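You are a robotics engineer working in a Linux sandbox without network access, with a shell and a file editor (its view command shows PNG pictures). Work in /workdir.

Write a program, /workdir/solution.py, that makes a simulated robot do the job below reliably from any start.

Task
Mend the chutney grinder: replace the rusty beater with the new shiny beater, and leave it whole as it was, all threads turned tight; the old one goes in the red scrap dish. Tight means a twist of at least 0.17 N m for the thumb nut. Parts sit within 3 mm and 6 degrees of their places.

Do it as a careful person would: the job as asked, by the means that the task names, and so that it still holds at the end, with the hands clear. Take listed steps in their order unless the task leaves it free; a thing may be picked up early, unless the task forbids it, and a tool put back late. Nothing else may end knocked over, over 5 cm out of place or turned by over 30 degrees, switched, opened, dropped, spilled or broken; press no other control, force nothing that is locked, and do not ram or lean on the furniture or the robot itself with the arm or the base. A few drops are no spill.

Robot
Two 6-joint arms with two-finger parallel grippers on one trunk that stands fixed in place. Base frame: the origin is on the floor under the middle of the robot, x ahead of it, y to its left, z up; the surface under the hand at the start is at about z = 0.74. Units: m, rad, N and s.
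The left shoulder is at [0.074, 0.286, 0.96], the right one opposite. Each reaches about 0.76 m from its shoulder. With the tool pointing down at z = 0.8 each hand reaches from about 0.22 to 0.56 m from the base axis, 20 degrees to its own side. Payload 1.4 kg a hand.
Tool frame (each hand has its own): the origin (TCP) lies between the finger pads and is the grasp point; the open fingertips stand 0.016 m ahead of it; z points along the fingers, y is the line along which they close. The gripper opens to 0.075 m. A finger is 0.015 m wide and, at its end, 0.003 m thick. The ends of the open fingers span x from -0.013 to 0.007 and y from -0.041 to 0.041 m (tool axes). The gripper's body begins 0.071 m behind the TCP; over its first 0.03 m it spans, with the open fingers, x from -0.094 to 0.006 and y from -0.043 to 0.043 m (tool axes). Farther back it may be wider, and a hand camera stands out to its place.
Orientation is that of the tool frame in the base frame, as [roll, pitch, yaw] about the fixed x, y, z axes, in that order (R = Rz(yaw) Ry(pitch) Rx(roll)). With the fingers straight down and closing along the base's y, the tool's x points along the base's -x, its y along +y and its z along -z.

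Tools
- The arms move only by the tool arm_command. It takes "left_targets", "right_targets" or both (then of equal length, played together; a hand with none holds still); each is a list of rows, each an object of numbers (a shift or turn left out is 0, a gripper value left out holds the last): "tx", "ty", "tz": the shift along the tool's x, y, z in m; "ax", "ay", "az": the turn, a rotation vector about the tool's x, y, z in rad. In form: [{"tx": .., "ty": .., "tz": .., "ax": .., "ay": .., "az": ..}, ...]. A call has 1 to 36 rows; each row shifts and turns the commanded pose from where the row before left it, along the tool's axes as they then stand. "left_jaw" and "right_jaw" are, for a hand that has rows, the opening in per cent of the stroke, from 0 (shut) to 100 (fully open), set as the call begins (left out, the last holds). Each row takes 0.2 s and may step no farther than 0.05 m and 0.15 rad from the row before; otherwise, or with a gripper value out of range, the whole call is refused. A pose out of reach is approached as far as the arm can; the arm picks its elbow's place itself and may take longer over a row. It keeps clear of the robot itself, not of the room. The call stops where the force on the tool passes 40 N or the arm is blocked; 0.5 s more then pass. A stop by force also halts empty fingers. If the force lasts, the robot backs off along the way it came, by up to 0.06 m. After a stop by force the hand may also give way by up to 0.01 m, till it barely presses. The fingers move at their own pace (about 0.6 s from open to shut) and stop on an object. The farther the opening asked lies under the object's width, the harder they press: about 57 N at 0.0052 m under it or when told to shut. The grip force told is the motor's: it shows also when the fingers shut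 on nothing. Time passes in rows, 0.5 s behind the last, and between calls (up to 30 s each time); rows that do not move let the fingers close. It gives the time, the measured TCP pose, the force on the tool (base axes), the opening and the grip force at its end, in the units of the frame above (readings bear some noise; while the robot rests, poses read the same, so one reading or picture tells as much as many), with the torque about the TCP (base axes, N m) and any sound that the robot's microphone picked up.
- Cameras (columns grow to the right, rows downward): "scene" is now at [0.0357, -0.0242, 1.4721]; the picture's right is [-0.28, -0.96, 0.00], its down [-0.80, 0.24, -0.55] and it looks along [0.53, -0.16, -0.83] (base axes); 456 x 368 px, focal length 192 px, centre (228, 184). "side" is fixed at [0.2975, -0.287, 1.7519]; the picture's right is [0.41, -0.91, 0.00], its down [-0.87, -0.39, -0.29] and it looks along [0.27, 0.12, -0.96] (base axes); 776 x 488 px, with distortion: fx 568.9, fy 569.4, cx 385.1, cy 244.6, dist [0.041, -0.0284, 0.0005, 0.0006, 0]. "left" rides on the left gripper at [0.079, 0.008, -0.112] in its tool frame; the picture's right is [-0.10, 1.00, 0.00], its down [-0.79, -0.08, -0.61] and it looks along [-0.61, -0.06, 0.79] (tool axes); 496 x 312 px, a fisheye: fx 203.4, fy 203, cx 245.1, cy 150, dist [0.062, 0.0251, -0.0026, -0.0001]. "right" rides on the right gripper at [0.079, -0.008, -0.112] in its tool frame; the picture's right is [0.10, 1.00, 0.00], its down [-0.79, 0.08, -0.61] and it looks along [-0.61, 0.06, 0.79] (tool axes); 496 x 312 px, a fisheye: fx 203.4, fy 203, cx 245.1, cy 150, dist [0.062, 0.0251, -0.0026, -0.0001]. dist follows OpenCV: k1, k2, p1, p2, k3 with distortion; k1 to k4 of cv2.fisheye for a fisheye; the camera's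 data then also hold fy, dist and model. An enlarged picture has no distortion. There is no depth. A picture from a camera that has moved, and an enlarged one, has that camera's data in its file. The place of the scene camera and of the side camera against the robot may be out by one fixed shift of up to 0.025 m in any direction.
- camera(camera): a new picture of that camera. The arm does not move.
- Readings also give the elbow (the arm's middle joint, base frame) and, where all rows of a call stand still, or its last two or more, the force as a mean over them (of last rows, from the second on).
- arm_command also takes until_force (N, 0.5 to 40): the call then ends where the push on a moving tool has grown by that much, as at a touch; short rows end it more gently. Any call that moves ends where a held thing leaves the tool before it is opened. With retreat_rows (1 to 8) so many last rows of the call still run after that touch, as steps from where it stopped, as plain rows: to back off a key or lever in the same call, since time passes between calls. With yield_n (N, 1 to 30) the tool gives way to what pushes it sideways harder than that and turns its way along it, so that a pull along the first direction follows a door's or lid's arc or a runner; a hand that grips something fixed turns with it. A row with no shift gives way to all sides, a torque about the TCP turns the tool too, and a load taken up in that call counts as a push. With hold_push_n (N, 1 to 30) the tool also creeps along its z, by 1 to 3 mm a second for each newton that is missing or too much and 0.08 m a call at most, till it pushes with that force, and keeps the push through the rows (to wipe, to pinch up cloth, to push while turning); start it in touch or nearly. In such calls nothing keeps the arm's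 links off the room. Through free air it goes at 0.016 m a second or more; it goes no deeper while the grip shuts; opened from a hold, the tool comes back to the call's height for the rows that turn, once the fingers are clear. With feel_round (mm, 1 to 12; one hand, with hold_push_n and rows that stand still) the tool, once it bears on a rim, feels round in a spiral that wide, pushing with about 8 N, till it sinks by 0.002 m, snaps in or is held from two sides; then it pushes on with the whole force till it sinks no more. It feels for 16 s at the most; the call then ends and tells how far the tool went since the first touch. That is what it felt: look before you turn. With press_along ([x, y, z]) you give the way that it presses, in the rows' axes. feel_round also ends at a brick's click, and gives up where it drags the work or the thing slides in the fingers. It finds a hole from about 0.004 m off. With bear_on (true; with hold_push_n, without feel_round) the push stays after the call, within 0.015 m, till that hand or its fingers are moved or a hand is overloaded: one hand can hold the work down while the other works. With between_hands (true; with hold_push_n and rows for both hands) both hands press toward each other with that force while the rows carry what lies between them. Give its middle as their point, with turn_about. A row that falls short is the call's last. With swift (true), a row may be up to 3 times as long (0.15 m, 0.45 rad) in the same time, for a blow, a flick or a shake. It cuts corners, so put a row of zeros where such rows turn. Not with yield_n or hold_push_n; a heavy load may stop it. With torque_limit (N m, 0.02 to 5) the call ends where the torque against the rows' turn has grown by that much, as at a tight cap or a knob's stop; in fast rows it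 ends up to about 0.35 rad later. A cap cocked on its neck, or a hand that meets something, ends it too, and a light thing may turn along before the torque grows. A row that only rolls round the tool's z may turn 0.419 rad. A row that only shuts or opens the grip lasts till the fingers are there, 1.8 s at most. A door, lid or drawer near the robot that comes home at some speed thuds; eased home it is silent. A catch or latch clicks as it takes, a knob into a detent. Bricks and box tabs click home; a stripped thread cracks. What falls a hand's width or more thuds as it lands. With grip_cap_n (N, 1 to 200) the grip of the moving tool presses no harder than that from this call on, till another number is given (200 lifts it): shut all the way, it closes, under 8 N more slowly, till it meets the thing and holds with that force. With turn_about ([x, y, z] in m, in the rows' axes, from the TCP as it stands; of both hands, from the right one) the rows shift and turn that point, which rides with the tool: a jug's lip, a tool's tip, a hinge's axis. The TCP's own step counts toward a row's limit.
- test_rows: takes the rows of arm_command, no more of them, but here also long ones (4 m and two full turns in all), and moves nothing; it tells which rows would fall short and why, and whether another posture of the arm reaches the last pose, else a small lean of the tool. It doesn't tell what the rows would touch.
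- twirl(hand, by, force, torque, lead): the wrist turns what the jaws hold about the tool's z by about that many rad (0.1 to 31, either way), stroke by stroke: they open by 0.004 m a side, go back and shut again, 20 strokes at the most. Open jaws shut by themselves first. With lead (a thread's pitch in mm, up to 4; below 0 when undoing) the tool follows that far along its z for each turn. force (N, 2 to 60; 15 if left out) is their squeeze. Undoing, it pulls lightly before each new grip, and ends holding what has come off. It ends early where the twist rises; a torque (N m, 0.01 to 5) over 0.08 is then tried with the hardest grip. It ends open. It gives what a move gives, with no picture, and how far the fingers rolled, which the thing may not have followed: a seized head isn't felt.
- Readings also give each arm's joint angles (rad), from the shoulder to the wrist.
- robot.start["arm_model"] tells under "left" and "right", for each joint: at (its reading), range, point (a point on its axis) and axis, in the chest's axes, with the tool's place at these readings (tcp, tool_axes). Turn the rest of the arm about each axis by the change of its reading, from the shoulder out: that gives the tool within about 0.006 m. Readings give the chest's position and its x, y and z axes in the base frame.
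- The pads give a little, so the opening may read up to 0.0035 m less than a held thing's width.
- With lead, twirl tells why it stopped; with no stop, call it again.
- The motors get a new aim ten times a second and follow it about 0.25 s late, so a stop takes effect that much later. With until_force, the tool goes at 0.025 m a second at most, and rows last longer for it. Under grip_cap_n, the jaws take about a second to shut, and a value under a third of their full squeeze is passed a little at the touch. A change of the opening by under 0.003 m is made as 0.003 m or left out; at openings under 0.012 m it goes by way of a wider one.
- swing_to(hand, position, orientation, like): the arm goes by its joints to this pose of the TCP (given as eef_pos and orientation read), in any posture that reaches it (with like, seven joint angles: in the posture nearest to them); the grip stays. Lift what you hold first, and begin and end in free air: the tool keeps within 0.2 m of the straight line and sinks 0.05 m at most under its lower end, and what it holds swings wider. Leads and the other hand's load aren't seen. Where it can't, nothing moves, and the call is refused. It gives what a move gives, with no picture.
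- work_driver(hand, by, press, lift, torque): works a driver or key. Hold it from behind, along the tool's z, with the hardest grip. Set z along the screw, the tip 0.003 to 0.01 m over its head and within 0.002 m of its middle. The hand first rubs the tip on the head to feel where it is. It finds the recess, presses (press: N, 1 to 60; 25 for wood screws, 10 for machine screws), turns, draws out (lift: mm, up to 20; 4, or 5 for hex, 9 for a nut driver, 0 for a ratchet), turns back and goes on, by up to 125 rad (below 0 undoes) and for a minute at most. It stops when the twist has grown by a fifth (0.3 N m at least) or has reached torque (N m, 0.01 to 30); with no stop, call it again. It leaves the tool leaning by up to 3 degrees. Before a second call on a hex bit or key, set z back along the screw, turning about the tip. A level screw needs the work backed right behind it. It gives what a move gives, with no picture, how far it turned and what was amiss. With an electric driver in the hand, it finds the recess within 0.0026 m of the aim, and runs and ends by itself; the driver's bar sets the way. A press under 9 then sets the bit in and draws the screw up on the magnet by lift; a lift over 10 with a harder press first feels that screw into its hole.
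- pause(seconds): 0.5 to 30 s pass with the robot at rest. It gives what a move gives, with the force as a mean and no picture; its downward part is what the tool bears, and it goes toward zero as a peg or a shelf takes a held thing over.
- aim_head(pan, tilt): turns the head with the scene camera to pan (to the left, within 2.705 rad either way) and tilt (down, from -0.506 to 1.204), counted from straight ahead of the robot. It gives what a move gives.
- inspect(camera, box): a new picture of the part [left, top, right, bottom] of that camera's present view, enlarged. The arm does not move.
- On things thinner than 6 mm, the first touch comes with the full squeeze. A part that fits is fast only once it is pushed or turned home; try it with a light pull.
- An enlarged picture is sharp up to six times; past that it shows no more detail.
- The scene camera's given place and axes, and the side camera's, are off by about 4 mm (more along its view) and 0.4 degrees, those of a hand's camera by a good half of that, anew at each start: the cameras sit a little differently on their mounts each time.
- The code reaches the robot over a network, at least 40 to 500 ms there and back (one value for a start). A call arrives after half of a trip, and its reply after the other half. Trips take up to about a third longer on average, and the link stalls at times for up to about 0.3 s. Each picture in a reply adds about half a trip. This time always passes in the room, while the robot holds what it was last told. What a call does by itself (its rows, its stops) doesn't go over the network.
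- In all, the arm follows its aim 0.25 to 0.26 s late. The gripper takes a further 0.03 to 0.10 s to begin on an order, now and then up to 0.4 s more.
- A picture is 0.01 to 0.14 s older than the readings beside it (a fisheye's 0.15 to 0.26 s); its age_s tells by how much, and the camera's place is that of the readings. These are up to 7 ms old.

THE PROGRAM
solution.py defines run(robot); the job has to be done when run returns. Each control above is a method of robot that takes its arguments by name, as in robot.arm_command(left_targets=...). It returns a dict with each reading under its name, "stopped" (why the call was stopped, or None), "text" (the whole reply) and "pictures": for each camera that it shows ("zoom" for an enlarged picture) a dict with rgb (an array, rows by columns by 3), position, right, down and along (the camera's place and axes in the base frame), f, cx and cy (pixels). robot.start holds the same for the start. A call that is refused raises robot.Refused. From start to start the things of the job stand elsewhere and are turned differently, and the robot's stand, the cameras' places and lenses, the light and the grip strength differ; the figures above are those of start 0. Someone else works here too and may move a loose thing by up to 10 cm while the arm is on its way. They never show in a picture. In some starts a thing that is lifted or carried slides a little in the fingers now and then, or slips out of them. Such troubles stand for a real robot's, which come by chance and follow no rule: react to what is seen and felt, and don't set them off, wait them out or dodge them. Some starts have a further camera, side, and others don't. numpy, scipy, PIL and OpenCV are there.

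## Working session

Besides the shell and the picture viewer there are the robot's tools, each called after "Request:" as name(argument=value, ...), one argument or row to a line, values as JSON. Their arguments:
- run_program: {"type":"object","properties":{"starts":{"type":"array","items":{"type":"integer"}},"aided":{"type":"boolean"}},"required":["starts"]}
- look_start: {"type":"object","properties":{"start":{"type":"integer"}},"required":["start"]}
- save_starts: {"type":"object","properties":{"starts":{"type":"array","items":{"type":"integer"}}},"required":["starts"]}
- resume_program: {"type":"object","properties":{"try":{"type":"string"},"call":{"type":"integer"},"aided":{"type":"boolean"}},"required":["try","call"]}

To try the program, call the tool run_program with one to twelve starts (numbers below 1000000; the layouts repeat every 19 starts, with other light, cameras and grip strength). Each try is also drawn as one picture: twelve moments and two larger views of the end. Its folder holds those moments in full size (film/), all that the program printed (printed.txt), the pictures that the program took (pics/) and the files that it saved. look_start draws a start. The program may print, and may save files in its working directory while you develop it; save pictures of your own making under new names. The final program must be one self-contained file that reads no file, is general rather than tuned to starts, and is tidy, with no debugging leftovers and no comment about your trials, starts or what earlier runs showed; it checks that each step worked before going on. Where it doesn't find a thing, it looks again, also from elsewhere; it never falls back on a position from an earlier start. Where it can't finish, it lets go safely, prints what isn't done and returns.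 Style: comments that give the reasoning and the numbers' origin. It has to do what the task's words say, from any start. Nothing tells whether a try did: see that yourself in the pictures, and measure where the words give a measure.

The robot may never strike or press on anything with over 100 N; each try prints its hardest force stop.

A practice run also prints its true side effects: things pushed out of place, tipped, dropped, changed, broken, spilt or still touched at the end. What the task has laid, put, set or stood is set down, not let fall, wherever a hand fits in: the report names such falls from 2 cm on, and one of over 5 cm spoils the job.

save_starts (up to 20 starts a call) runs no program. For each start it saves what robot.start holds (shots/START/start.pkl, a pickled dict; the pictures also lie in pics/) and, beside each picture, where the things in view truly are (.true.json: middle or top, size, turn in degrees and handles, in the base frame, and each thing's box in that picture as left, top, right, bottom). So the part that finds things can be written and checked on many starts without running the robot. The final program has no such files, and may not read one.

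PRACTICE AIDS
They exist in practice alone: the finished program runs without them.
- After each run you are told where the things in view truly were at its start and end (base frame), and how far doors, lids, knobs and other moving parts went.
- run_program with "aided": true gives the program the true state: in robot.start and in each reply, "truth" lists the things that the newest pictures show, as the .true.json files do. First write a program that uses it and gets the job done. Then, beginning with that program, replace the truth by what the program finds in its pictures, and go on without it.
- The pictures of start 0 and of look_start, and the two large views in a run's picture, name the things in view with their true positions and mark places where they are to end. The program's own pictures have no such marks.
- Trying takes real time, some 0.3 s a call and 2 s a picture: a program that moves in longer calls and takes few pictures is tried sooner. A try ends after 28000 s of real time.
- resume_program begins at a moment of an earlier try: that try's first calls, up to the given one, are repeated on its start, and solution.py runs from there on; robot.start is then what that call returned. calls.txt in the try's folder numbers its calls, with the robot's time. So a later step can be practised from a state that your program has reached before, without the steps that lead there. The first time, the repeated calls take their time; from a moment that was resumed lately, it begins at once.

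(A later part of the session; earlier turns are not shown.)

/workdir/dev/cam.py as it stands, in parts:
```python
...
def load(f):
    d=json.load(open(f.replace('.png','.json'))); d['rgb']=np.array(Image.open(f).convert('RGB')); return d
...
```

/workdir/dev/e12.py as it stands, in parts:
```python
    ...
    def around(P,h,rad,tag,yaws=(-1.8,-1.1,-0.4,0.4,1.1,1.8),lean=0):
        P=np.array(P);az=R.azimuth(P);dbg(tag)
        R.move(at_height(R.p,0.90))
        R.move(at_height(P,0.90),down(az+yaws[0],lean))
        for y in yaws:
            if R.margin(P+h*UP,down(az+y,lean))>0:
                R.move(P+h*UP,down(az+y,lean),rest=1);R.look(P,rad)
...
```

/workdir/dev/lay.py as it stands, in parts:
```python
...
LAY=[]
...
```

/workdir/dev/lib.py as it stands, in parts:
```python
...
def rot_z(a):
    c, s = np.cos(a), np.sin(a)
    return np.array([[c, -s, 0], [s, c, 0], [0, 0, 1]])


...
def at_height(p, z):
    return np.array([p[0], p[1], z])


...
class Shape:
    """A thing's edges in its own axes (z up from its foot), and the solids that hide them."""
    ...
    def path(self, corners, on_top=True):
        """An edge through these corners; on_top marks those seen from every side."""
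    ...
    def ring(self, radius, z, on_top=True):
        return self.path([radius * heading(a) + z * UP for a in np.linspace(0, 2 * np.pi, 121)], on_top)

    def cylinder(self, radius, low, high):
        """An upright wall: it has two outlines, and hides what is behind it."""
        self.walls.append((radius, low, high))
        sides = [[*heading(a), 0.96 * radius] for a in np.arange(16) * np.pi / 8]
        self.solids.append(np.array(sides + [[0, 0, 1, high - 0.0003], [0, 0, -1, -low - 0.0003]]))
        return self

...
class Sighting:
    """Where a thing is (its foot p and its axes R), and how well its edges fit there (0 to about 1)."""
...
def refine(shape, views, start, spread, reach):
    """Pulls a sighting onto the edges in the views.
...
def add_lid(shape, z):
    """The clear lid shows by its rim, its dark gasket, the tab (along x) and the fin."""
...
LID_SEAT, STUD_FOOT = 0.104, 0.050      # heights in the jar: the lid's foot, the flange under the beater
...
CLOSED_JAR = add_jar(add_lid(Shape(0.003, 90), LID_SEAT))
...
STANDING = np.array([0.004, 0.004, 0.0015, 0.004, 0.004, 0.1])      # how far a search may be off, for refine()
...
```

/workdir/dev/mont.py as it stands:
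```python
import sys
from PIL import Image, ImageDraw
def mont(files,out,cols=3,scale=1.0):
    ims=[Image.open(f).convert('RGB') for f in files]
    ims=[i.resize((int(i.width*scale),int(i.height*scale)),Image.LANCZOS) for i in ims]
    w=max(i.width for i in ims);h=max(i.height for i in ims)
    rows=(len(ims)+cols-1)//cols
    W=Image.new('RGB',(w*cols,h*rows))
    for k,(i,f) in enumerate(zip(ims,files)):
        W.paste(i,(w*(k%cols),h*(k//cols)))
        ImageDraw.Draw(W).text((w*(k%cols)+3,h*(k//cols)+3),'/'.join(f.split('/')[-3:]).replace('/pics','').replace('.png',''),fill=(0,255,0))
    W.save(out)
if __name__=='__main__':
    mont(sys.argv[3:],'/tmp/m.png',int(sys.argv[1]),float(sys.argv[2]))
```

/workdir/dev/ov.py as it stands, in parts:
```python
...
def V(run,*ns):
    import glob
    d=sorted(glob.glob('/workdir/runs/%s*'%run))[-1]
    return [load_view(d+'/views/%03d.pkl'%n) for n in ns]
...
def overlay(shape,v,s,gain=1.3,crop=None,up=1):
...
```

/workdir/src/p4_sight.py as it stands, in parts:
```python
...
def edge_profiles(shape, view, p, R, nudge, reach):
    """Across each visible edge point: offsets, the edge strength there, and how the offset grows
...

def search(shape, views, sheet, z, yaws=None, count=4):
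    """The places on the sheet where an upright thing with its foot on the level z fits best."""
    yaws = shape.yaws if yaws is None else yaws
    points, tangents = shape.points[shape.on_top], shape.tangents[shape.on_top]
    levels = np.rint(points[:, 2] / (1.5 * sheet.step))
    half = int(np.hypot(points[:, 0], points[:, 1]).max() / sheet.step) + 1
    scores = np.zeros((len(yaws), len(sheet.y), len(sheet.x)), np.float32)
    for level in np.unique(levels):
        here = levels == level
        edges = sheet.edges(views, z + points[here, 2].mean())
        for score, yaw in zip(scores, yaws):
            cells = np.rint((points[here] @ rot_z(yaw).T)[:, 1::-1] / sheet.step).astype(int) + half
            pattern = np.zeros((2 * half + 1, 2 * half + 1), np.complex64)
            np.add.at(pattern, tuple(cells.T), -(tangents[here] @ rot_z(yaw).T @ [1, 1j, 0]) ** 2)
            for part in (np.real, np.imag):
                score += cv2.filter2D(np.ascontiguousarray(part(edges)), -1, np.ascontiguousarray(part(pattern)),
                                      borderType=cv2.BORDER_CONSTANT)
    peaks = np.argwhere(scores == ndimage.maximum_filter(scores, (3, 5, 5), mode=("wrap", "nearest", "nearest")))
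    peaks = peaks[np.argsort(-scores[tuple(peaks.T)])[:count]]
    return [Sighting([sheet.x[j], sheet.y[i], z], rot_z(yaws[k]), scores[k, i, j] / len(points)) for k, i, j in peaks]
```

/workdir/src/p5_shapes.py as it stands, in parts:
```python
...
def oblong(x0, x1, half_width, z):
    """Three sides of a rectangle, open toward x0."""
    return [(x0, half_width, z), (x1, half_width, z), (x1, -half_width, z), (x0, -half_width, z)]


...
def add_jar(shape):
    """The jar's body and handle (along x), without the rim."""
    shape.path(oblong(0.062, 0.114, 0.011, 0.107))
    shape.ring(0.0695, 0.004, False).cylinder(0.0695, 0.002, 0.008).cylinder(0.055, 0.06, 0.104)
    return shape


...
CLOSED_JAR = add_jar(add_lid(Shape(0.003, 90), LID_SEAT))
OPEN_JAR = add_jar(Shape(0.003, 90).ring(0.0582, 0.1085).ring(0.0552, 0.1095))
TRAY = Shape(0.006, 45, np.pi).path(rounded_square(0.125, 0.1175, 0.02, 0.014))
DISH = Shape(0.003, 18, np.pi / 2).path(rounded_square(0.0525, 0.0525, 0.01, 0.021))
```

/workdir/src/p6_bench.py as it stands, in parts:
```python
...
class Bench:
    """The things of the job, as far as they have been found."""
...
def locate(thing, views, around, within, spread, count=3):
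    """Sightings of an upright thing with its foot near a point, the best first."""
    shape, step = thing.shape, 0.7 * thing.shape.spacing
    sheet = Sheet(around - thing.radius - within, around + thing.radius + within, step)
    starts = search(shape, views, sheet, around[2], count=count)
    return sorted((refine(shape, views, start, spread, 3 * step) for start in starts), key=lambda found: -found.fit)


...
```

```bash
cd /workdir && cat dev/devlib.py dev/devrun.py dev/b.sh dev/o.sh dev/ov.py dev/vm.py
```

```text
import os, sys, pickle, time
np.set_printoptions(precision=4, suppress=True, linewidth=220)
_OUT = open('out.txt', 'w', buffering=1) if os.path.exists('.link') else sys.stdout
_NCALL = [0]
def dbg(*a):
    print(*a, file=_OUT)
def log_call(arm, rows, options):
    r = arm.reply; h = arm.hand; p, R = arm.pose()
    if rows:
        with open('cmds.pkl', 'ab') as f: pickle.dump((r['t'], h, None if r['stopped'] else (arm.command, arm.p, arm.R, arm.trim)), f)
    extra = [l for l in r['text'].split('\n') if not l.startswith(('left_', 'right_', 'chest', 'head', 't:')) and 'joints allow' not in l and 'stops so far' not in l]
    dbg('  .', h[0], 't%.1f' % r['t'], 'n%d' % len(rows), {k.replace(h + '_', ''): (round(v, 2) if isinstance(v, float) else v) for k, v in options.items()} or '', p, 'e', ((p - arm.p) * 1000).round(1), np.degrees(turn_of(R @ arm.R.T)).round(1), 'F', arm.force.round(1), 'T', arm.torque, 'w', arm.width, 'g', r[h + '_grip_force'], extra or '')
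_NV = [0]
TRUTH = {}
def log_view(arm, view, T=None):
    _NV[0] += 1
    os.makedirs('views', exist_ok=True)
    view.num = _NV[0]; view.hand = arm.hand; view.width = arm.width; view.truth = {t['name']: t for t in T or []}; TRUTH.update(view.truth)
    pickle.dump(view.__dict__, open('views/%03d.pkl' % _NV[0], 'wb'))
    dbg('  view', _NV[0], arm.hand[0])
def load_view(f):
    v = View.__new__(View); v.__dict__.update(pickle.load(open(f, 'rb'))); v.fields = {}; v.covers = v.__dict__.get('covers') or gripper_solids(v.width); return v
def survey_views(n, hand, run='008'):
    out = []
    for d in pickle.load(open('/workdir/runs/%s_start%d/cal.pkl' % (run, n), 'rb'))[hand]['V']:
        v = View.__new__(View); v.__dict__.update(d); v.covers = gripper_solids(0.075); v.fields = {}; out.append(v)
    return out
def truth(robot, names=None, cam='side'):
    r = robot.camera(camera=cam)
    T = {t['name']: t for t in r.get('truth', [])}
    if names:
        dbg('    truth', *[(n, T[n].get('centre'), T[n].get('yaw'), T[n].get('tilt')) for n in names if n in T])
    return T
def cached_arms(robot, f):
    D = pickle.load(open(f, 'rb')); A = {}
    for h in SIDE:
        a = A[h] = Arm.__new__(Arm); a.robot, a.hand, a.side, a.reply = robot, h, SIDE[h], robot.start
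        a.errors = ArmErrors.__new__(ArmErrors); a.errors.__dict__.update(D[h]['E']); a.aim_here(); a.lens = View(pickle.load(open('/workdir/shots/0/start.pkl', 'rb'))['pictures'][h])
    return A
def resume_arms(robot, cal, run):
    A = cached_arms(robot, cal)
    if os.path.exists('/workdir/runs/%s/cmds.pkl' % run):
      with open('/workdir/runs/%s/cmds.pkl' % run, 'rb') as f, open('cmds.pkl', 'ab') as g:
        while True:
            try: e = pickle.load(f)
            except EOFError: break
            if e[0] > robot.start['t'] + 0.05: break
            pickle.dump(e, g); a = A[e[1]]
            if e[2]: a.command, a.p, a.R, a.trim = (e[2] + (np.zeros(3),))[:4]
            else: a.aim_here()
    return A['left'], A['right']
def tr(robot, *names, cam='right'):
    T = truth(robot, None, cam)
    dbg('   T', *['%s %s y%d t%d;' % (n.split()[-1], T[n]['centre'], T[n]['yaw'], T[n]['tilt']) if n in T else n + ' unseen' for n in names], '| hand')
    return T
NAMES = {'jar': 'chutney jar', 'tray': 'brass tray', 'lid': 'chutney jar lid', 'collar': 'sealing collar'}
def true_foot(name, T):
    t = T.get(NAMES.get(name, name)) or T.get('red ' + name)
    if t is None: return None
    if 'centre' not in t: return at_height(t['top'], 0.74), t['yaw'], 0
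    y = np.radians(t['yaw']); off = {'jar': 0.023, 'lid': 0.017}.get(name, 0)
    return np.array(t['centre']) - off * heading(y) - t['size'][2] / 2 * UP, t['yaw'], t['tilt']
def log_sighting(hand, thing, view, S, guess=None):
    T = view.truth if view is not None else TRUTH
    s = S[0] if S else None; t = true_foot(thing.name, T); guess = guess or thing.at
    if view is not None:
        pickle.dump(dict(name=thing.name, shape=[k for k, v in globals().items() if v is (thing.loose_shape if hand.held is thing else thing.shape)][0], S=[x.__dict__ for x in S], guess=guess and guess.__dict__, true=t), open('views/%03d.s' % view.num, 'wb'))
    if s is None: dbg('S', thing.name, 'none'); return
    dbg('S', hand.hand[0], 'v%s' % getattr(view, 'num', '-'), thing.name + ('*' if hand.held is thing else ''), s.p, 'y%.0f t%.1f' % tuple(np.degrees([s.yaw, s.tilt])), 'fit', [round(float(x.fit), 2) for x in S],
        'dguess', '' if guess is None else ((s.p - guess.p) * 1000).round(1), 'dtrue', '' if t is None else '%s y%.0f t%d' % (((s.p - t[0]) * 1000).round(1), np.degrees(wrap(s.yaw - np.radians(t[1]), np.pi)), t[2]))
def save_state(job, i):
    class P(pickle.Pickler):
        def persistent_id(self, o):
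            if o is job.right.robot: return 'robot'
            if isinstance(o, Shape): return [k for k, v in globals().items() if v is o][0]
            if isinstance(o, type) and o.__name__ in globals() and globals()[o.__name__] is o and o.__module__ == Job.__module__: return o.__name__
    for v in getattr(job, 'views', []): v.fields = {}
    t = max(job.left.reply['t'], job.right.reply['t'])
    with open('state_%02d.pkl' % i, 'wb') as f: P(f).dump((t, i, job))
def load_state(robot, f):
    class U(pickle.Unpickler):
        def persistent_load(self, k): return robot if k == 'robot' else globals()[k]
    return U(open(f, 'rb')).load()
def run(robot):
    import traceback
    first = 0
    if robot.start['t'] > 1:
        f = open('/workdir/dev/resume.txt').read().strip(); t, first, job = load_state(robot, f); dbg('resumed', f, t, robot.start['t'])
    else:
        job = Job(robot)
    stop = int(open('/workdir/dev/stop.txt').read()) if os.path.exists('/workdir/dev/stop.txt') else 99
    for i, (what, step) in enumerate(job.steps()):
        if i < first: continue
        if i >= stop: return
        if i: save_state(job, i)
        dbg('STEP', i, what, 't%.1f' % max(job.left.reply['t'], job.right.reply['t']), 'cpu %.0f' % time.process_time())
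        try: step()
        except Exception:
            dbg('ERROR', traceback.format_exc()); print('failed at', what, traceback.format_exc()[-300:]); return
    dbg('DONE'); print('done')
#!/bin/bash
cd /workdir; cat src/p[0-9]*.py dev/devlib.py dev/devrun.py "$@" > solution.py; cp solution.py dev/lib.py; python3 -m pyflakes solution.py 2>/dev/null | grep -v "imported but" ; python3 -c "import ast;ast.parse(open('/workdir/solution.py').read())"
#!/bin/bash
# o.sh [grep pattern]: out.txt of the last run
cd /workdir; d=$(ls -d runs/* | tail -1); echo $d; if [ -n "$1" ]; then grep -E "$1" $d/out.txt | cut -c1-${2:-200}; else cut -c1-200 $d/out.txt; fi; tail -1 $d/calls.txt
import sys; sys.path.insert(0,'/workdir/dev')
from lib import *
from PIL import Image
from mont import mont
def V(run,*ns):
    import glob
    d=sorted(glob.glob('/workdir/runs/%s*'%run))[-1]
    return [load_view(d+'/views/%03d.pkl'%n) for n in ns]
_K=[0]
def nudged(views,s):
    import copy
    out=[]
    for v,n in zip(views,s.nudges):
        w=copy.copy(v);w.c=v.c+n*v.f;out.append(w)
    return out
def overlay(shape,v,s,gain=1.3,crop=None,up=1):
    im=np.clip(v.rgb.astype(float)*gain,0,255).astype(np.uint8)
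    P=np.zeros((0,3))
    if shape is not None:
        P,_=shape.seen_from((v.p-s.p)@s.R);P=s.p+P@s.R.T
    px=v.project(P);ok=v.shows(P,px)
    if crop:
        c=v.project(s.p+s.R[:,2]*crop[1]);h=int(crop[0]*v.f[0]/np.linalg.norm(s.p-v.p));o=np.rint(c-h).astype(int);up=496/(2*h)
        im=cv2.warpAffine(im,np.array([[up,0,-o[0]*up+up/2-.5],[0,up,-o[1]*up+up/2-.5]]),(496,496),flags=cv2.INTER_CUBIC);px=(px-o)*up
    for u in px[ok]: cv2.circle(im,tuple(np.rint((u-0.5)*8).astype(int)),9,(0,255,0),-1,cv2.LINE_AA,3)
    _K[0]+=1;f='/tmp/ov%d.png'%_K[0];Image.fromarray(im).save(f);return f
def rzmap(views,s,rs,zs,blur=1.2,half=None):
    out=np.zeros((len(zs),len(rs)));a=np.linspace(0,2*np.pi,90,endpoint=False);cnt=0
    for v in views:
        F=edge_field(v.rgb,blur);F=np.stack([F.real,F.imag],-1).astype(np.float32)
        U=np.stack([np.cos(a),np.sin(a),0*a],1);T=np.stack([-np.sin(a),np.cos(a),0*a],1)
        P=s.p+(rs[None,:,None,None]*U+zs[:,None,None,None]*UP)@s.R.T
        px=v.project(P);t=v.project(P+1e-5*T@s.R.T)-px;t=t@[1,1j];t/=abs(t)
        ok=v.shows(P,px)
        e=v.sample(F,px)@[1,1j];out+=(ok*np.maximum((-e*np.conj(t)**2).real,0)).sum(-1);cnt=cnt+ok.sum(-1)
    return out/np.maximum(cnt,30)
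def show_rz(M,rs,zs,name,thr=0.3):
    pk=np.argwhere((M==ndimage.maximum_filter(M,5))&(M>thr));pk=sorted(pk,key=lambda k:-M[tuple(k)])[:10]
    print(name,' '.join('(r%.1f z%.1f %.2f)'%(rs[j]*1e3,zs[i]*1e3,M[i,j]) for i,j in pk))
    f='/tmp/rz_%s.png'%name;Image.fromarray(np.clip(M*300,0,255).astype(np.uint8)[::-1]).resize((len(rs)*400//len(zs),400),Image.NEAREST).save(f);return f
FREE=np.array([.003,.003,.003,.02,.02,.1])

def go(name,shape,views,near,z,rad,rs=None,zs=None,spread=FREE,step=0.0005,crop=None,fs=None,gs=None,pick=slice(1,4,2),gain=1.3):
    near=np.array(near);t=time.time()
    c=search(shape,views,Sheet(near-rad,near+rad,step),z,count=3);t1=time.time()
    r=[refine(shape,views,s,spread,3*step) for s in c]
    s=max(r,key=lambda s:s.fit);print(name,[round(float(x.fit),2) for x in c],'->',s.p,np.degrees([s.yaw,s.tilt]).round(1),[round(x.fit,2) for x in r],'%.1f %.1f'%(t1-t,time.time()-t1),'nudge',np.abs(s.nudges).max().round(4))
    views=nudged(views,s)
    if rs is not None: gs.append(show_rz(rzmap(views,s,rs,zs),rs,zs,name))
    if fs is not None: fs.extend(overlay(shape,v,s,crop=crop,gain=gain) for v in views[pick])
    s.views=views
    return s
A=lambda a,b,d=0.2:np.arange(a,b,d)*1e-3
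# vm.py RUN COLS SCALE n n n : montage of logged views -> /tmp/m.png
import sys,pickle,glob
sys.path.insert(0,'/workdir/dev')
from PIL import Image
from mont import mont
run=sorted(glob.glob('/workdir/runs/%s*'%sys.argv[1]))[-1];fs=[]
for n in sys.argv[4:]:
    d=pickle.load(open(run+'/views/%03d.pkl'%int(n),'rb'));f='/tmp/v%s.png'%n;Image.fromarray(d['rgb']).save(f);fs.append(f)
mont(fs,'/tmp/m.png',int(sys.argv[2]),float(sys.argv[3]))
```

```bash
cd /workdir
ls runs | tail -3; dev/o.sh '^(S|STEP|calib|ERR|jar|twist|DONE)' 220; python3 dev/vm.py 036 4 0.6 31 32 33 34 35 36 37 38 39 40 41 42
```

```text
034_start5
035_start5
036_start5
runs/036_start5
STEP 0 look round t0.0 cpu 1
calibration left 2280 [-0.    1.27 -0.48  0.53 -0.96 -2.97] [-0.0029  0.      0.0009  0.0008  0.0009  0.    ]
S r v- jar [0.3833 0.0035 0.7459] y-74 t0.6 fit [0.64, 0.6, 0.59] dguess  dtrue [-4.6  0.6  6.4] y-2 t0
calibration right 3255 [-0.    0.76 -0.51 -4.2  -1.34  0.66] [-0.0008  0.0027 -0.0018  0.0016  0.0021 -0.0008]
S r v- jar [ 0.3849 -0.0079  0.7449] y-73 t0.4 fit [0.64, 0.59, 0.58] dguess [  1.5 -11.4  -1. ] dtrue [ -3.  -10.8   5.4] y-1 t0
S r v- tray [ 0.4008 -0.3447  0.7321] y1 t0.2 fit [1.0, 0.81, 0.81] dguess  dtrue [  2.8 -11.7  -7.9] y-89 t0
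S r v- scrap dish [ 0.6185 -0.3031  0.7258] y-1 t0.1 fit [0.93, 0.57, 0.56] dguess  dtrue [  6.5  -8.1 -14.2] y-89 t0
STEP 1 lay the shiny beater ready t77.0 cpu 21
S r v- shiny beater [ 0.52   -0.2307  0.74  ] y90 t0.0 fit [0.15, 0.15, 0.15, 0.14] dguess  dtrue [-58.  -93.7   0. ] y-12 t0
S r v25 shiny beater [ 0.4826 -0.2274  0.7399] y-2 t0.0 fit [0.28, 0.27, 0.27] dguess [-37.4   3.4  -0.1] dtrue [-95.4 -90.4  -0.1] y76 t0
S r v26 shiny beater [ 0.5245 -0.4655  0.7403] y89 t0.0 fit [0.26, 0.24, 0.22] dguess [  2.5 -12.8   0.3] dtrue [ -53.5 -328.5    0.3] y-13 t0
S r v27 shiny beater [ 0.4755 -0.2211  0.7399] y0 t0.0 fit [0.27, 0.27, 0.27] dguess [-38.5   5.6  -0.1] dtrue [-102.5  -84.1   -0.1] y78 t0
S r v28 shiny beater [ 0.5787 -0.1443  0.7353] y102 t0.3 fit [0.75, 0.45, 0.29] dguess [ 6.7  2.4 -4.7] dtrue [ 0.7 -7.3 -4.7] y0 t0
S r v29 shiny beater [ 0.5801 -0.1461  0.734 ] y102 t0.4 fit [0.74, 0.45, 0.3] dguess [ 1.4 -1.7 -1.4] dtrue [ 2.1 -9.1 -6. ] y0 t0
S r v30 shiny beater* [ 0.438  -0.2856  0.7699] y92 t0.8 fit [0.7] dguess [ 0.6 -0.   0.7] dtrue [ 2.  -8.6 -5.1] y1 t1
STEP 2 bring the jar between the hands t123.9 cpu 27
jar move right False 3.141592653589793 0.25 [ 0.3849 -0.0079  0.    ] -1.2767979749855618 -> [ 0.41 -0.09  0.  ] -3.961897402027128
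S r v31 jar [ 0.3854 -0.0058  0.7386] y82 t0.5 fit [0.56, 0.54, 0.51] dguess [ 0.6  2.1 -1.4] dtrue [-2.5 -8.7 -0.9] y-26 t0
jar move right False 0 0.25 [ 0.3854 -0.0058  0.    ] -4.854410952653893 -> [ 0.41 -0.09  0.  ] -3.961897402027128
S r v32 jar [ 0.3872 -0.0041  0.7381] y-72 t0.4 fit [0.62, 0.49, 0.43] dguess [ 1.8  1.7 -0.6] dtrue [-0.7 -7.  -1.4] y-0 t0
jar move right False 3.141592653589793 0.25 [ 0.3872 -0.0041  0.    ] -1.2614864458602026 -> [ 0.41 -0.09  0.  ] -3.961897402027128
S r v33 jar [ 0.3885 -0.0022  0.7337] y98 t0.2 fit [0.48, 0.47, 0.43] dguess [ 1.3  1.9 -4.4] dtrue [ 0.7 -5.  -5.8] y-10 t0
jar move right False 0 0.25 [ 0.3885 -0.0022  0.    ] -4.575977794517597 -> [ 0.41 -0.09  0.  ] -3.961897402027128
S r v34 jar [ 0.3888 -0.0009  0.7327] y54 t0.1 fit [0.46, 0.45, 0.43] dguess [ 0.3  1.2 -1. ] dtrue [ 1.  -3.8 -6.8] y-54 t0
jar move right False 0 0.25 [ 0.3888 -0.0009  0.    ] 0.9499215228957367 -> [ 0.4065 -0.0752  0.    ] -0.6873514520785515
S r v35 jar [ 0.388  -0.005   0.7379] y-72 t0.2 fit [0.63, 0.49, 0.38] dguess [-0.8 -4.1  5.2] dtrue [ 0.1 -7.9 -1.6] y-0 t0
jar move right False 3.141592653589793 0.25 [ 0.388 -0.005  0.   ] -1.2588819266789417 -> [ 0.41 -0.09  0.  ] -3.961897402027128
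S r v36 jar [ 0.3884 -0.0014  0.7337] y94 t0.2 fit [0.49, 0.46, 0.42] dguess [ 0.4  3.6 -4.2] dtrue [ 0.5 -4.3 -5.8] y-14 t0
jar move right False 0 0.25 [ 0.3884 -0.0014  0.    ] -4.644305815487442 -> [ 0.41 -0.09  0.  ] -3.961897402027128
S r v37 jar [ 0.3896 -0.0015  0.7326] y59 t0.2 fit [0.47, 0.43, 0.35] dguess [ 1.2 -0.1 -1.1] dtrue [ 1.7 -4.4 -6.9] y-49 t0
jar move right False 0 0.25 [ 0.3896 -0.0015  0.    ] 1.0235362130966084 -> [ 0.41 -0.09  0.  ] -1.0537277932049482
S r v38 jar [ 0.3924 -0.0026  0.7326] y-74 t0.1 fit [0.54, 0.47, 0.45] dguess [ 2.7 -1.1 -0. ] dtrue [ 4.5 -5.5 -6.9] y-2 t0
jar move right False 3.141592653589793 0.25 [ 0.3924 -0.0026  0.    ] -1.2971148413232503 -> [ 0.41 -0.09  0.  ] -3.961897402027128
S r v39 jar [ 0.3837 -0.0021  0.7329] y-125 t0.1 fit [0.42, 0.41, 0.39] dguess [-8.6  0.6  0.4] dtrue [-4.2 -4.9 -6.6] y-53 t0
S r v40 jar [ 0.3763 -0.0207  0.7406] y-75 t0.7 fit [0.43, 0.41, 0.39] dguess [-16.  -18.1   0.6] dtrue [-11.6 -23.6   1.1] y-3 t0
S r v41 jar [ 0.3882 -0.0083  0.739 ] y-62 t0.4 fit [0.49, 0.47, 0.39] dguess [-4.2 94.3 -1. ] dtrue [ -2.5 -12.4  -0.5] y12 t0
jar move right False 3.141592653589793 0.25 [ 0.3882 -0.0083  0.    ] -1.076462921622562 -> [ 0.41 -0.09  0.  ] -3.961897402027128
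S r v42 jar [ 0.3884 -0.0044  0.7388] y-72 t0.8 fit [0.57, 0.52, 0.52] dguess [ 0.2  3.8 -0.2] dtrue [-2.3 -8.6 -0.7] y2 t0
ERROR Traceback (most recent call last):
122 186.5 s inspect
```

View /tmp/m.png

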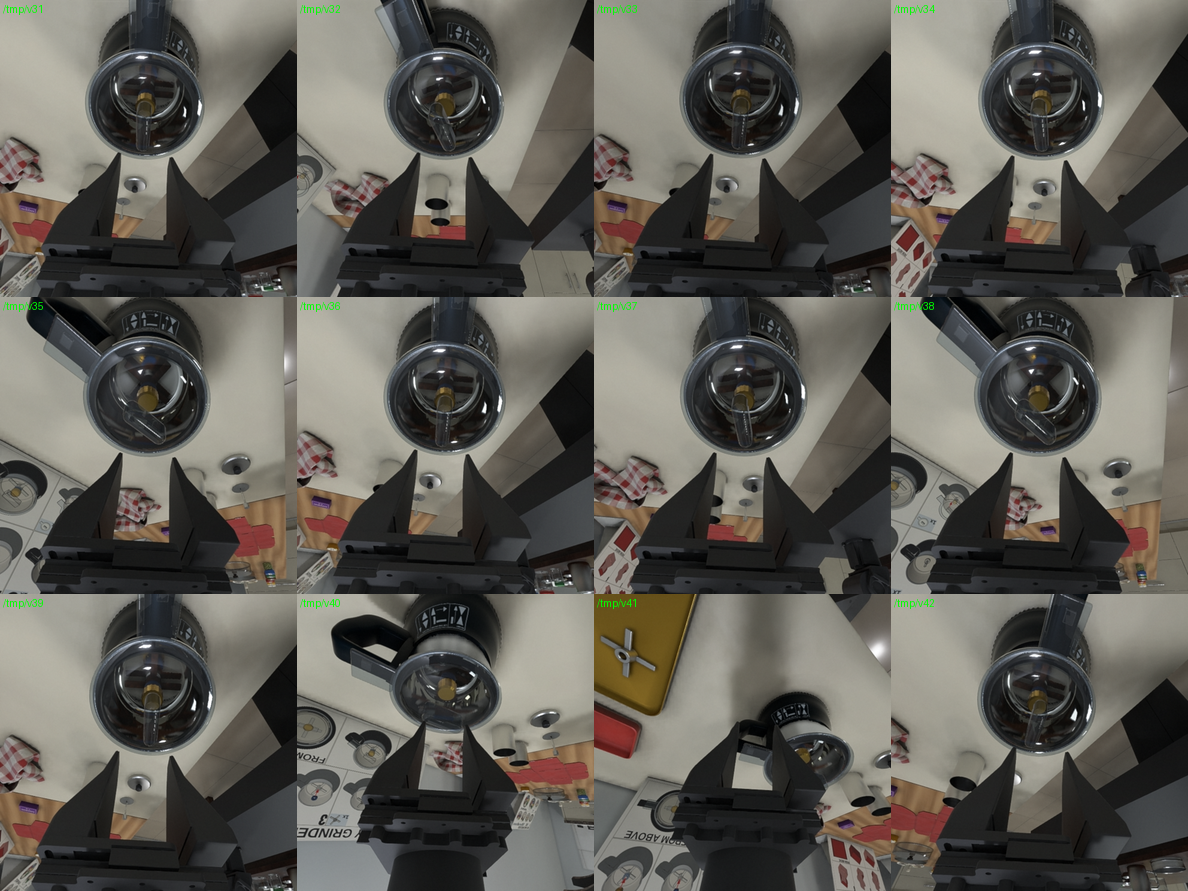

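```bash
cd /workdir && cat > /tmp/t1.py <<'E'
import sys; sys.path.insert(0,'/workdir/dev')
from ov import *
def add_jar2(shape):
    for y in (0.0105,-0.0105):
        shape.path([(0.062,y,0.1065),(0.106,y,0.1065),(0.113,y,0.101)])
        shape.path([(0.113,y,0.101),(0.102,y,0.052),(0.094,y,0.043),(0.068,y,0.04)],False)
    shape.ring(0.0695, 0.004, False).cylinder(0.0695, 0.002, 0.008).cylinder(0.055, 0.06, 0.104)
    return shape
J=add_jar2(add_lid(Shape(0.003,90),LID_SEAT))
vs=V('036',*range(31,43))
fs=[]
for v in vs:
    s0=Sighting((.3873,-.0053,.7373),rot_z(np.radians(-72)))
    s=refine(J,[v],s0,STANDING,0.006); so=refine(CLOSED_JAR,[v],s0,STANDING,0.006)
    print(v.num,s.p,np.degrees(s.yaw).round(1),round(s.fit,2),round(so.fit,2))
    if v.num in (31,32,35,38,40,41): fs.append(overlay(J,v,s,gain=1.8))
mont(fs,'/tmp/m.png',3,1.0)
E
python3 /tmp/t1.py
```

```text
31 [ 0.3854 -0.0057  0.7383] -71.2 0.64 0.64
32 [ 0.3859 -0.0062  0.7389] -72.0 0.64 0.63
33 [ 0.387  -0.0073  0.7385] -71.5 0.64 0.63
34 [ 0.3864 -0.0065  0.7389] -71.5 0.64 0.64
35 [ 0.3884 -0.005   0.738 ] -72.1 0.64 0.61
36 [ 0.3869 -0.0069  0.7388] -71.4 0.64 0.64
37 [ 0.3867 -0.0068  0.739 ] -71.7 0.63 0.64
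38 [ 0.3873 -0.0064  0.7386] -72.3 0.63 0.63
39 [ 0.3874 -0.0074  0.7384] -71.5 0.64 0.64
40 [ 0.389  -0.0051  0.7315] -73.2 0.32 0.36
41 [ 0.3883 -0.0074  0.738 ] -73.7 0.55 0.55
42 [ 0.3883 -0.0044  0.7386] -73.4 0.64 0.63
```

View /tmp/m.png

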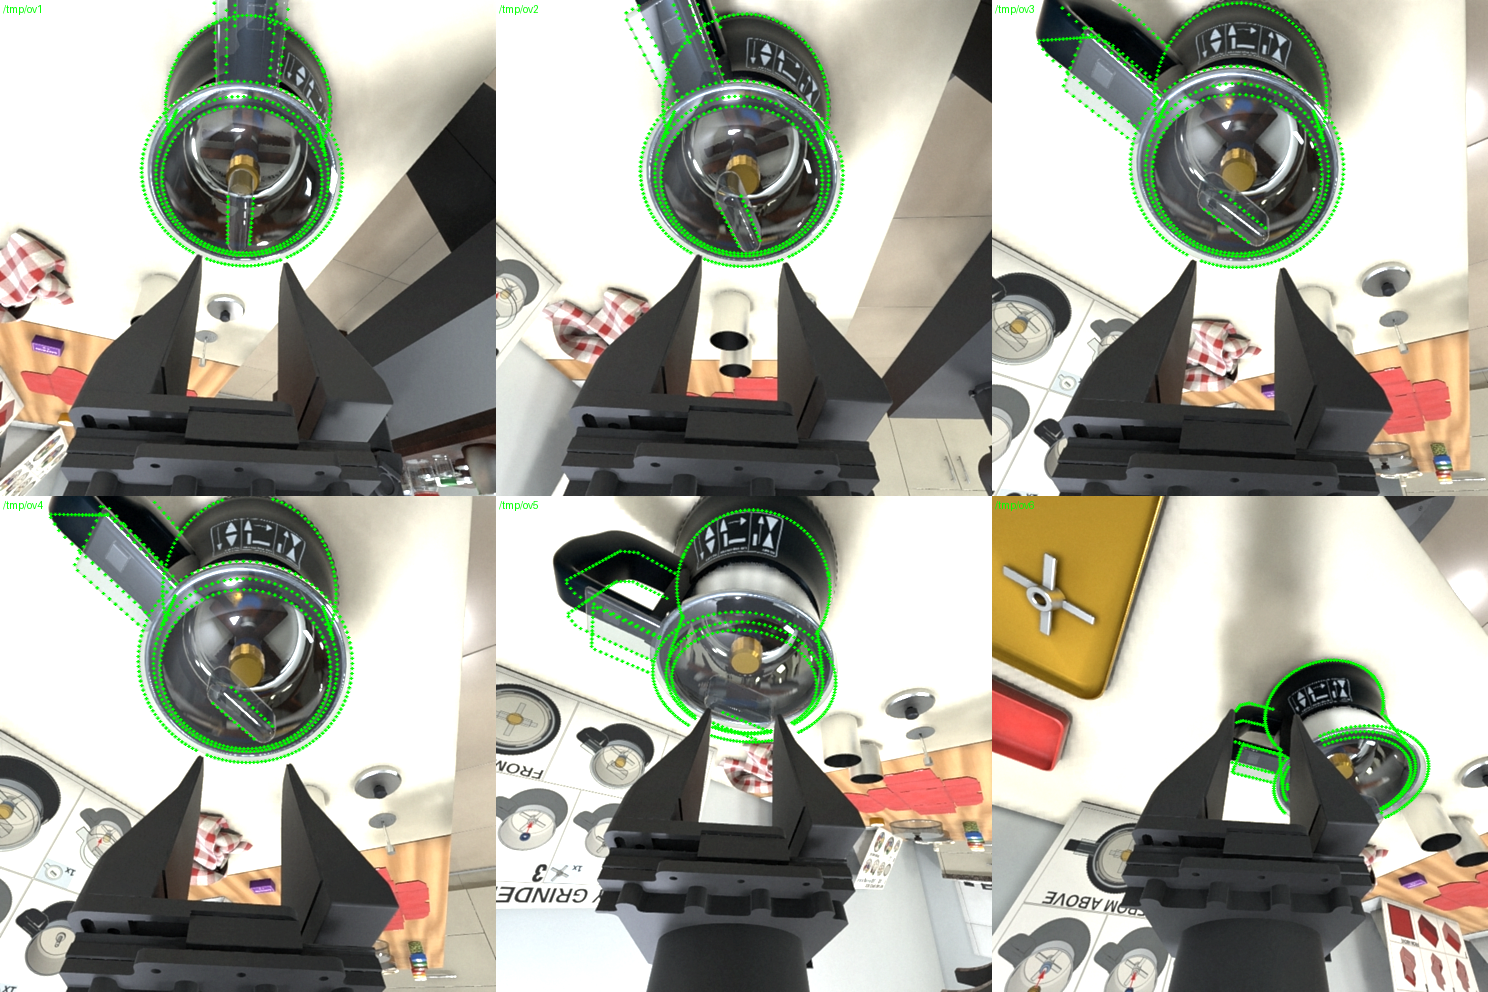

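```bash
cd /workdir && python3 - <<'E'
import re
def sub(f,a,b,n=1):
    s=open(f).read(); assert s.count(a)>=1,(f,a); open(f,'w').write(s.replace(a,b) if n==0 else s.replace(a,b,n))
sub('src/p5_shapes.py','''    shape.path(oblong(0.062, 0.114, 0.011, 0.107))
''','''    for y in (0.0105, -0.0105):
        shape.path([(0.062, y, 0.1065), (0.108, y, 0.1065), (0.114, y, 0.101)])
        shape.path([(0.114, y, 0.101), (0.102, y, 0.052), (0.094, y, 0.043), (0.068, y, 0.04)], False)
''')
sub('src/p5_shapes.py','''OPEN_JAR = add_jar(Shape(0.003, 90).ring(0.0582, 0.1085).ring(0.0552, 0.1095))
''','''OPEN_JAR = add_jar(Shape(0.003, 90).ring(0.0582, 0.1085).ring(0.0552, 0.1095))
''')
sub('src/p4_sight.py','''def search(shape,''','''def best_yaw(shape, views, p):
    """The yaw at which an upright thing at p fits best."""
    def fit(yaw):
        strength = np.concatenate([edge_profiles(shape, view, p, rot_z(yaw), np.zeros(2), 0)[1] for view in views])
        return strength[:, 10:31].max(1).sum() / (len(strength) + 10)
    return max(shape.yaws, key=fit)


def search(shape,''')
sub('src/p6_bench.py','''    starts = search(shape, views, sheet, around[2], count=count)
    return sorted((refine(shape, views, start, spread, 3 * step) for start in starts), key=lambda found: -found.fit)
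''','''    found = [refine(shape, views, start, spread, 3 * step) for start in search(shape, views, sheet, around[2], count=count)]
    if len(shape.yaws) > 1:
        # Round edges outweigh the rest in the search, so the turn is tried again once the place is known.
        p = max(found, key=lambda sighting: sighting.fit).p
        found.append(refine(shape, views, Sighting(at_height(p, around[2]), rot_z(best_yaw(shape, views, p))), spread, 3 * step))
    return sorted(found, key=lambda sighting: -sighting.fit)
''')
E
dev/b.sh; cat > /tmp/t2.py <<'E'
import sys; sys.path.insert(0,'/workdir/dev')
from ov import *
b=Bench()
for v in V('036',*range(31,43)):
    t=time.time()
    S=locate(b.jar,[v],np.array([.38,0.0,.74]),0.03,STANDING*[1,1,3,1,1,1])
    print(v.num,S[0].p,np.degrees([s.yaw for s in S]).round(0),[round(s.fit,2) for s in S],'%.1fs'%(time.time()-t))
E
python3 /tmp/t2.py; cat dev/lay.py; python3 -c "
import sys; sys.path.insert(0,'dev')
from lay import LAY
print(LAY[0].keys()); print(LAY[0]['shiny beater'])
import pickle
d=pickle.load(open('runs/008_start0/cal.pkl','rb')); print(d['right'].keys(), d['right']['E'].keys(), d['right']['V'][0].keys())
"
```

```text
31 [ 0.3854 -0.0057  0.7384] [ -71.   81. -151. -133.] [0.64, 0.41, 0.39, 0.37] 1.7s
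32 [ 0.3858 -0.0063  0.739 ] [ -72.  -72. -133. -150.] [0.64, 0.64, 0.4, 0.4] 1.7s
33 [ 0.3884 -0.0021  0.7338] [ -77.   -4.   14. -131.] [0.51, 0.43, 0.41, 0.41] 1.8s
34 [ 0.3888 -0.001   0.7332] [ -69.  -27.   -9. -128.] [0.52, 0.42, 0.41, 0.38] 1.8s
35 [ 0.3889 -0.0009  0.7338] [-72. -72. -73. -57.] [0.52, 0.52, 0.49, 0.41] 1.8s
36 [ 0.3868 -0.0069  0.7389] [ -71. -134.   45.   18.] [0.64, 0.52, 0.43, 0.42] 1.8s
37 [ 0.3895 -0.0015  0.7328] [ -69.   56.  -33. -128.] [0.51, 0.43, 0.42, 0.38] 1.8s
38 [ 0.3921 -0.003   0.7331] [-74. -87. -72. -60.] [0.53, 0.51, 0.49, 0.39] 1.7s
39 [ 0.3888 -0.0022  0.7337] [ -69.   -7.   14. -133.] [0.52, 0.43, 0.42, 0.39] 1.7s
40 [ 0.3775 -0.0166  0.7288] [-80. -73. 108. -69.] [0.44, 0.42, 0.41, 0.38] 1.6s
41 [ 0.3882 -0.0081  0.7387] [ 42.  79. -83. -63.] [0.53, 0.5, 0.49, 0.48] 1.6s
42 [ 0.3883 -0.0044  0.7387] [ -73. -124.  -70. -116.] [0.64, 0.51, 0.48, 0.39] 1.7s
import json,glob,numpy as np
LAY=[]
for s in range(19):
    T={}
    for f in glob.glob(f'/workdir/shots/{s}/pics/*.true.json'):
        for t in json.load(open(f))['things']: T[t['name']]=t
    LAY.append(T)
dict_keys(['chutney jar', 'shiny beater', 'sealing collar', 'thumb nut', 'chutney jar lid', 'rusty beater', 'scrap dish', 'filter lid', 'brass tray', 'filter pot', 'pressing disc', 'pierced cup'])
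{'name': 'shiny beater', 'centre': [0.64, -0.272, 0.749], 'size': [0.068, 0.068, 0.018], 'yaw': -55.0, 'tilt': 0, 'foot_top_z': [0.74, 0.758]}
dict_keys(['V', 'E', 'Z']) dict_keys(['hand', 'mount', 'x', 'shift', 'debug']) dict_keys(['rgb', 'f', 'c', 'k', 'p', 'R', 'size', 'q', 'tool', 'num', 'hand', 'width'])
```

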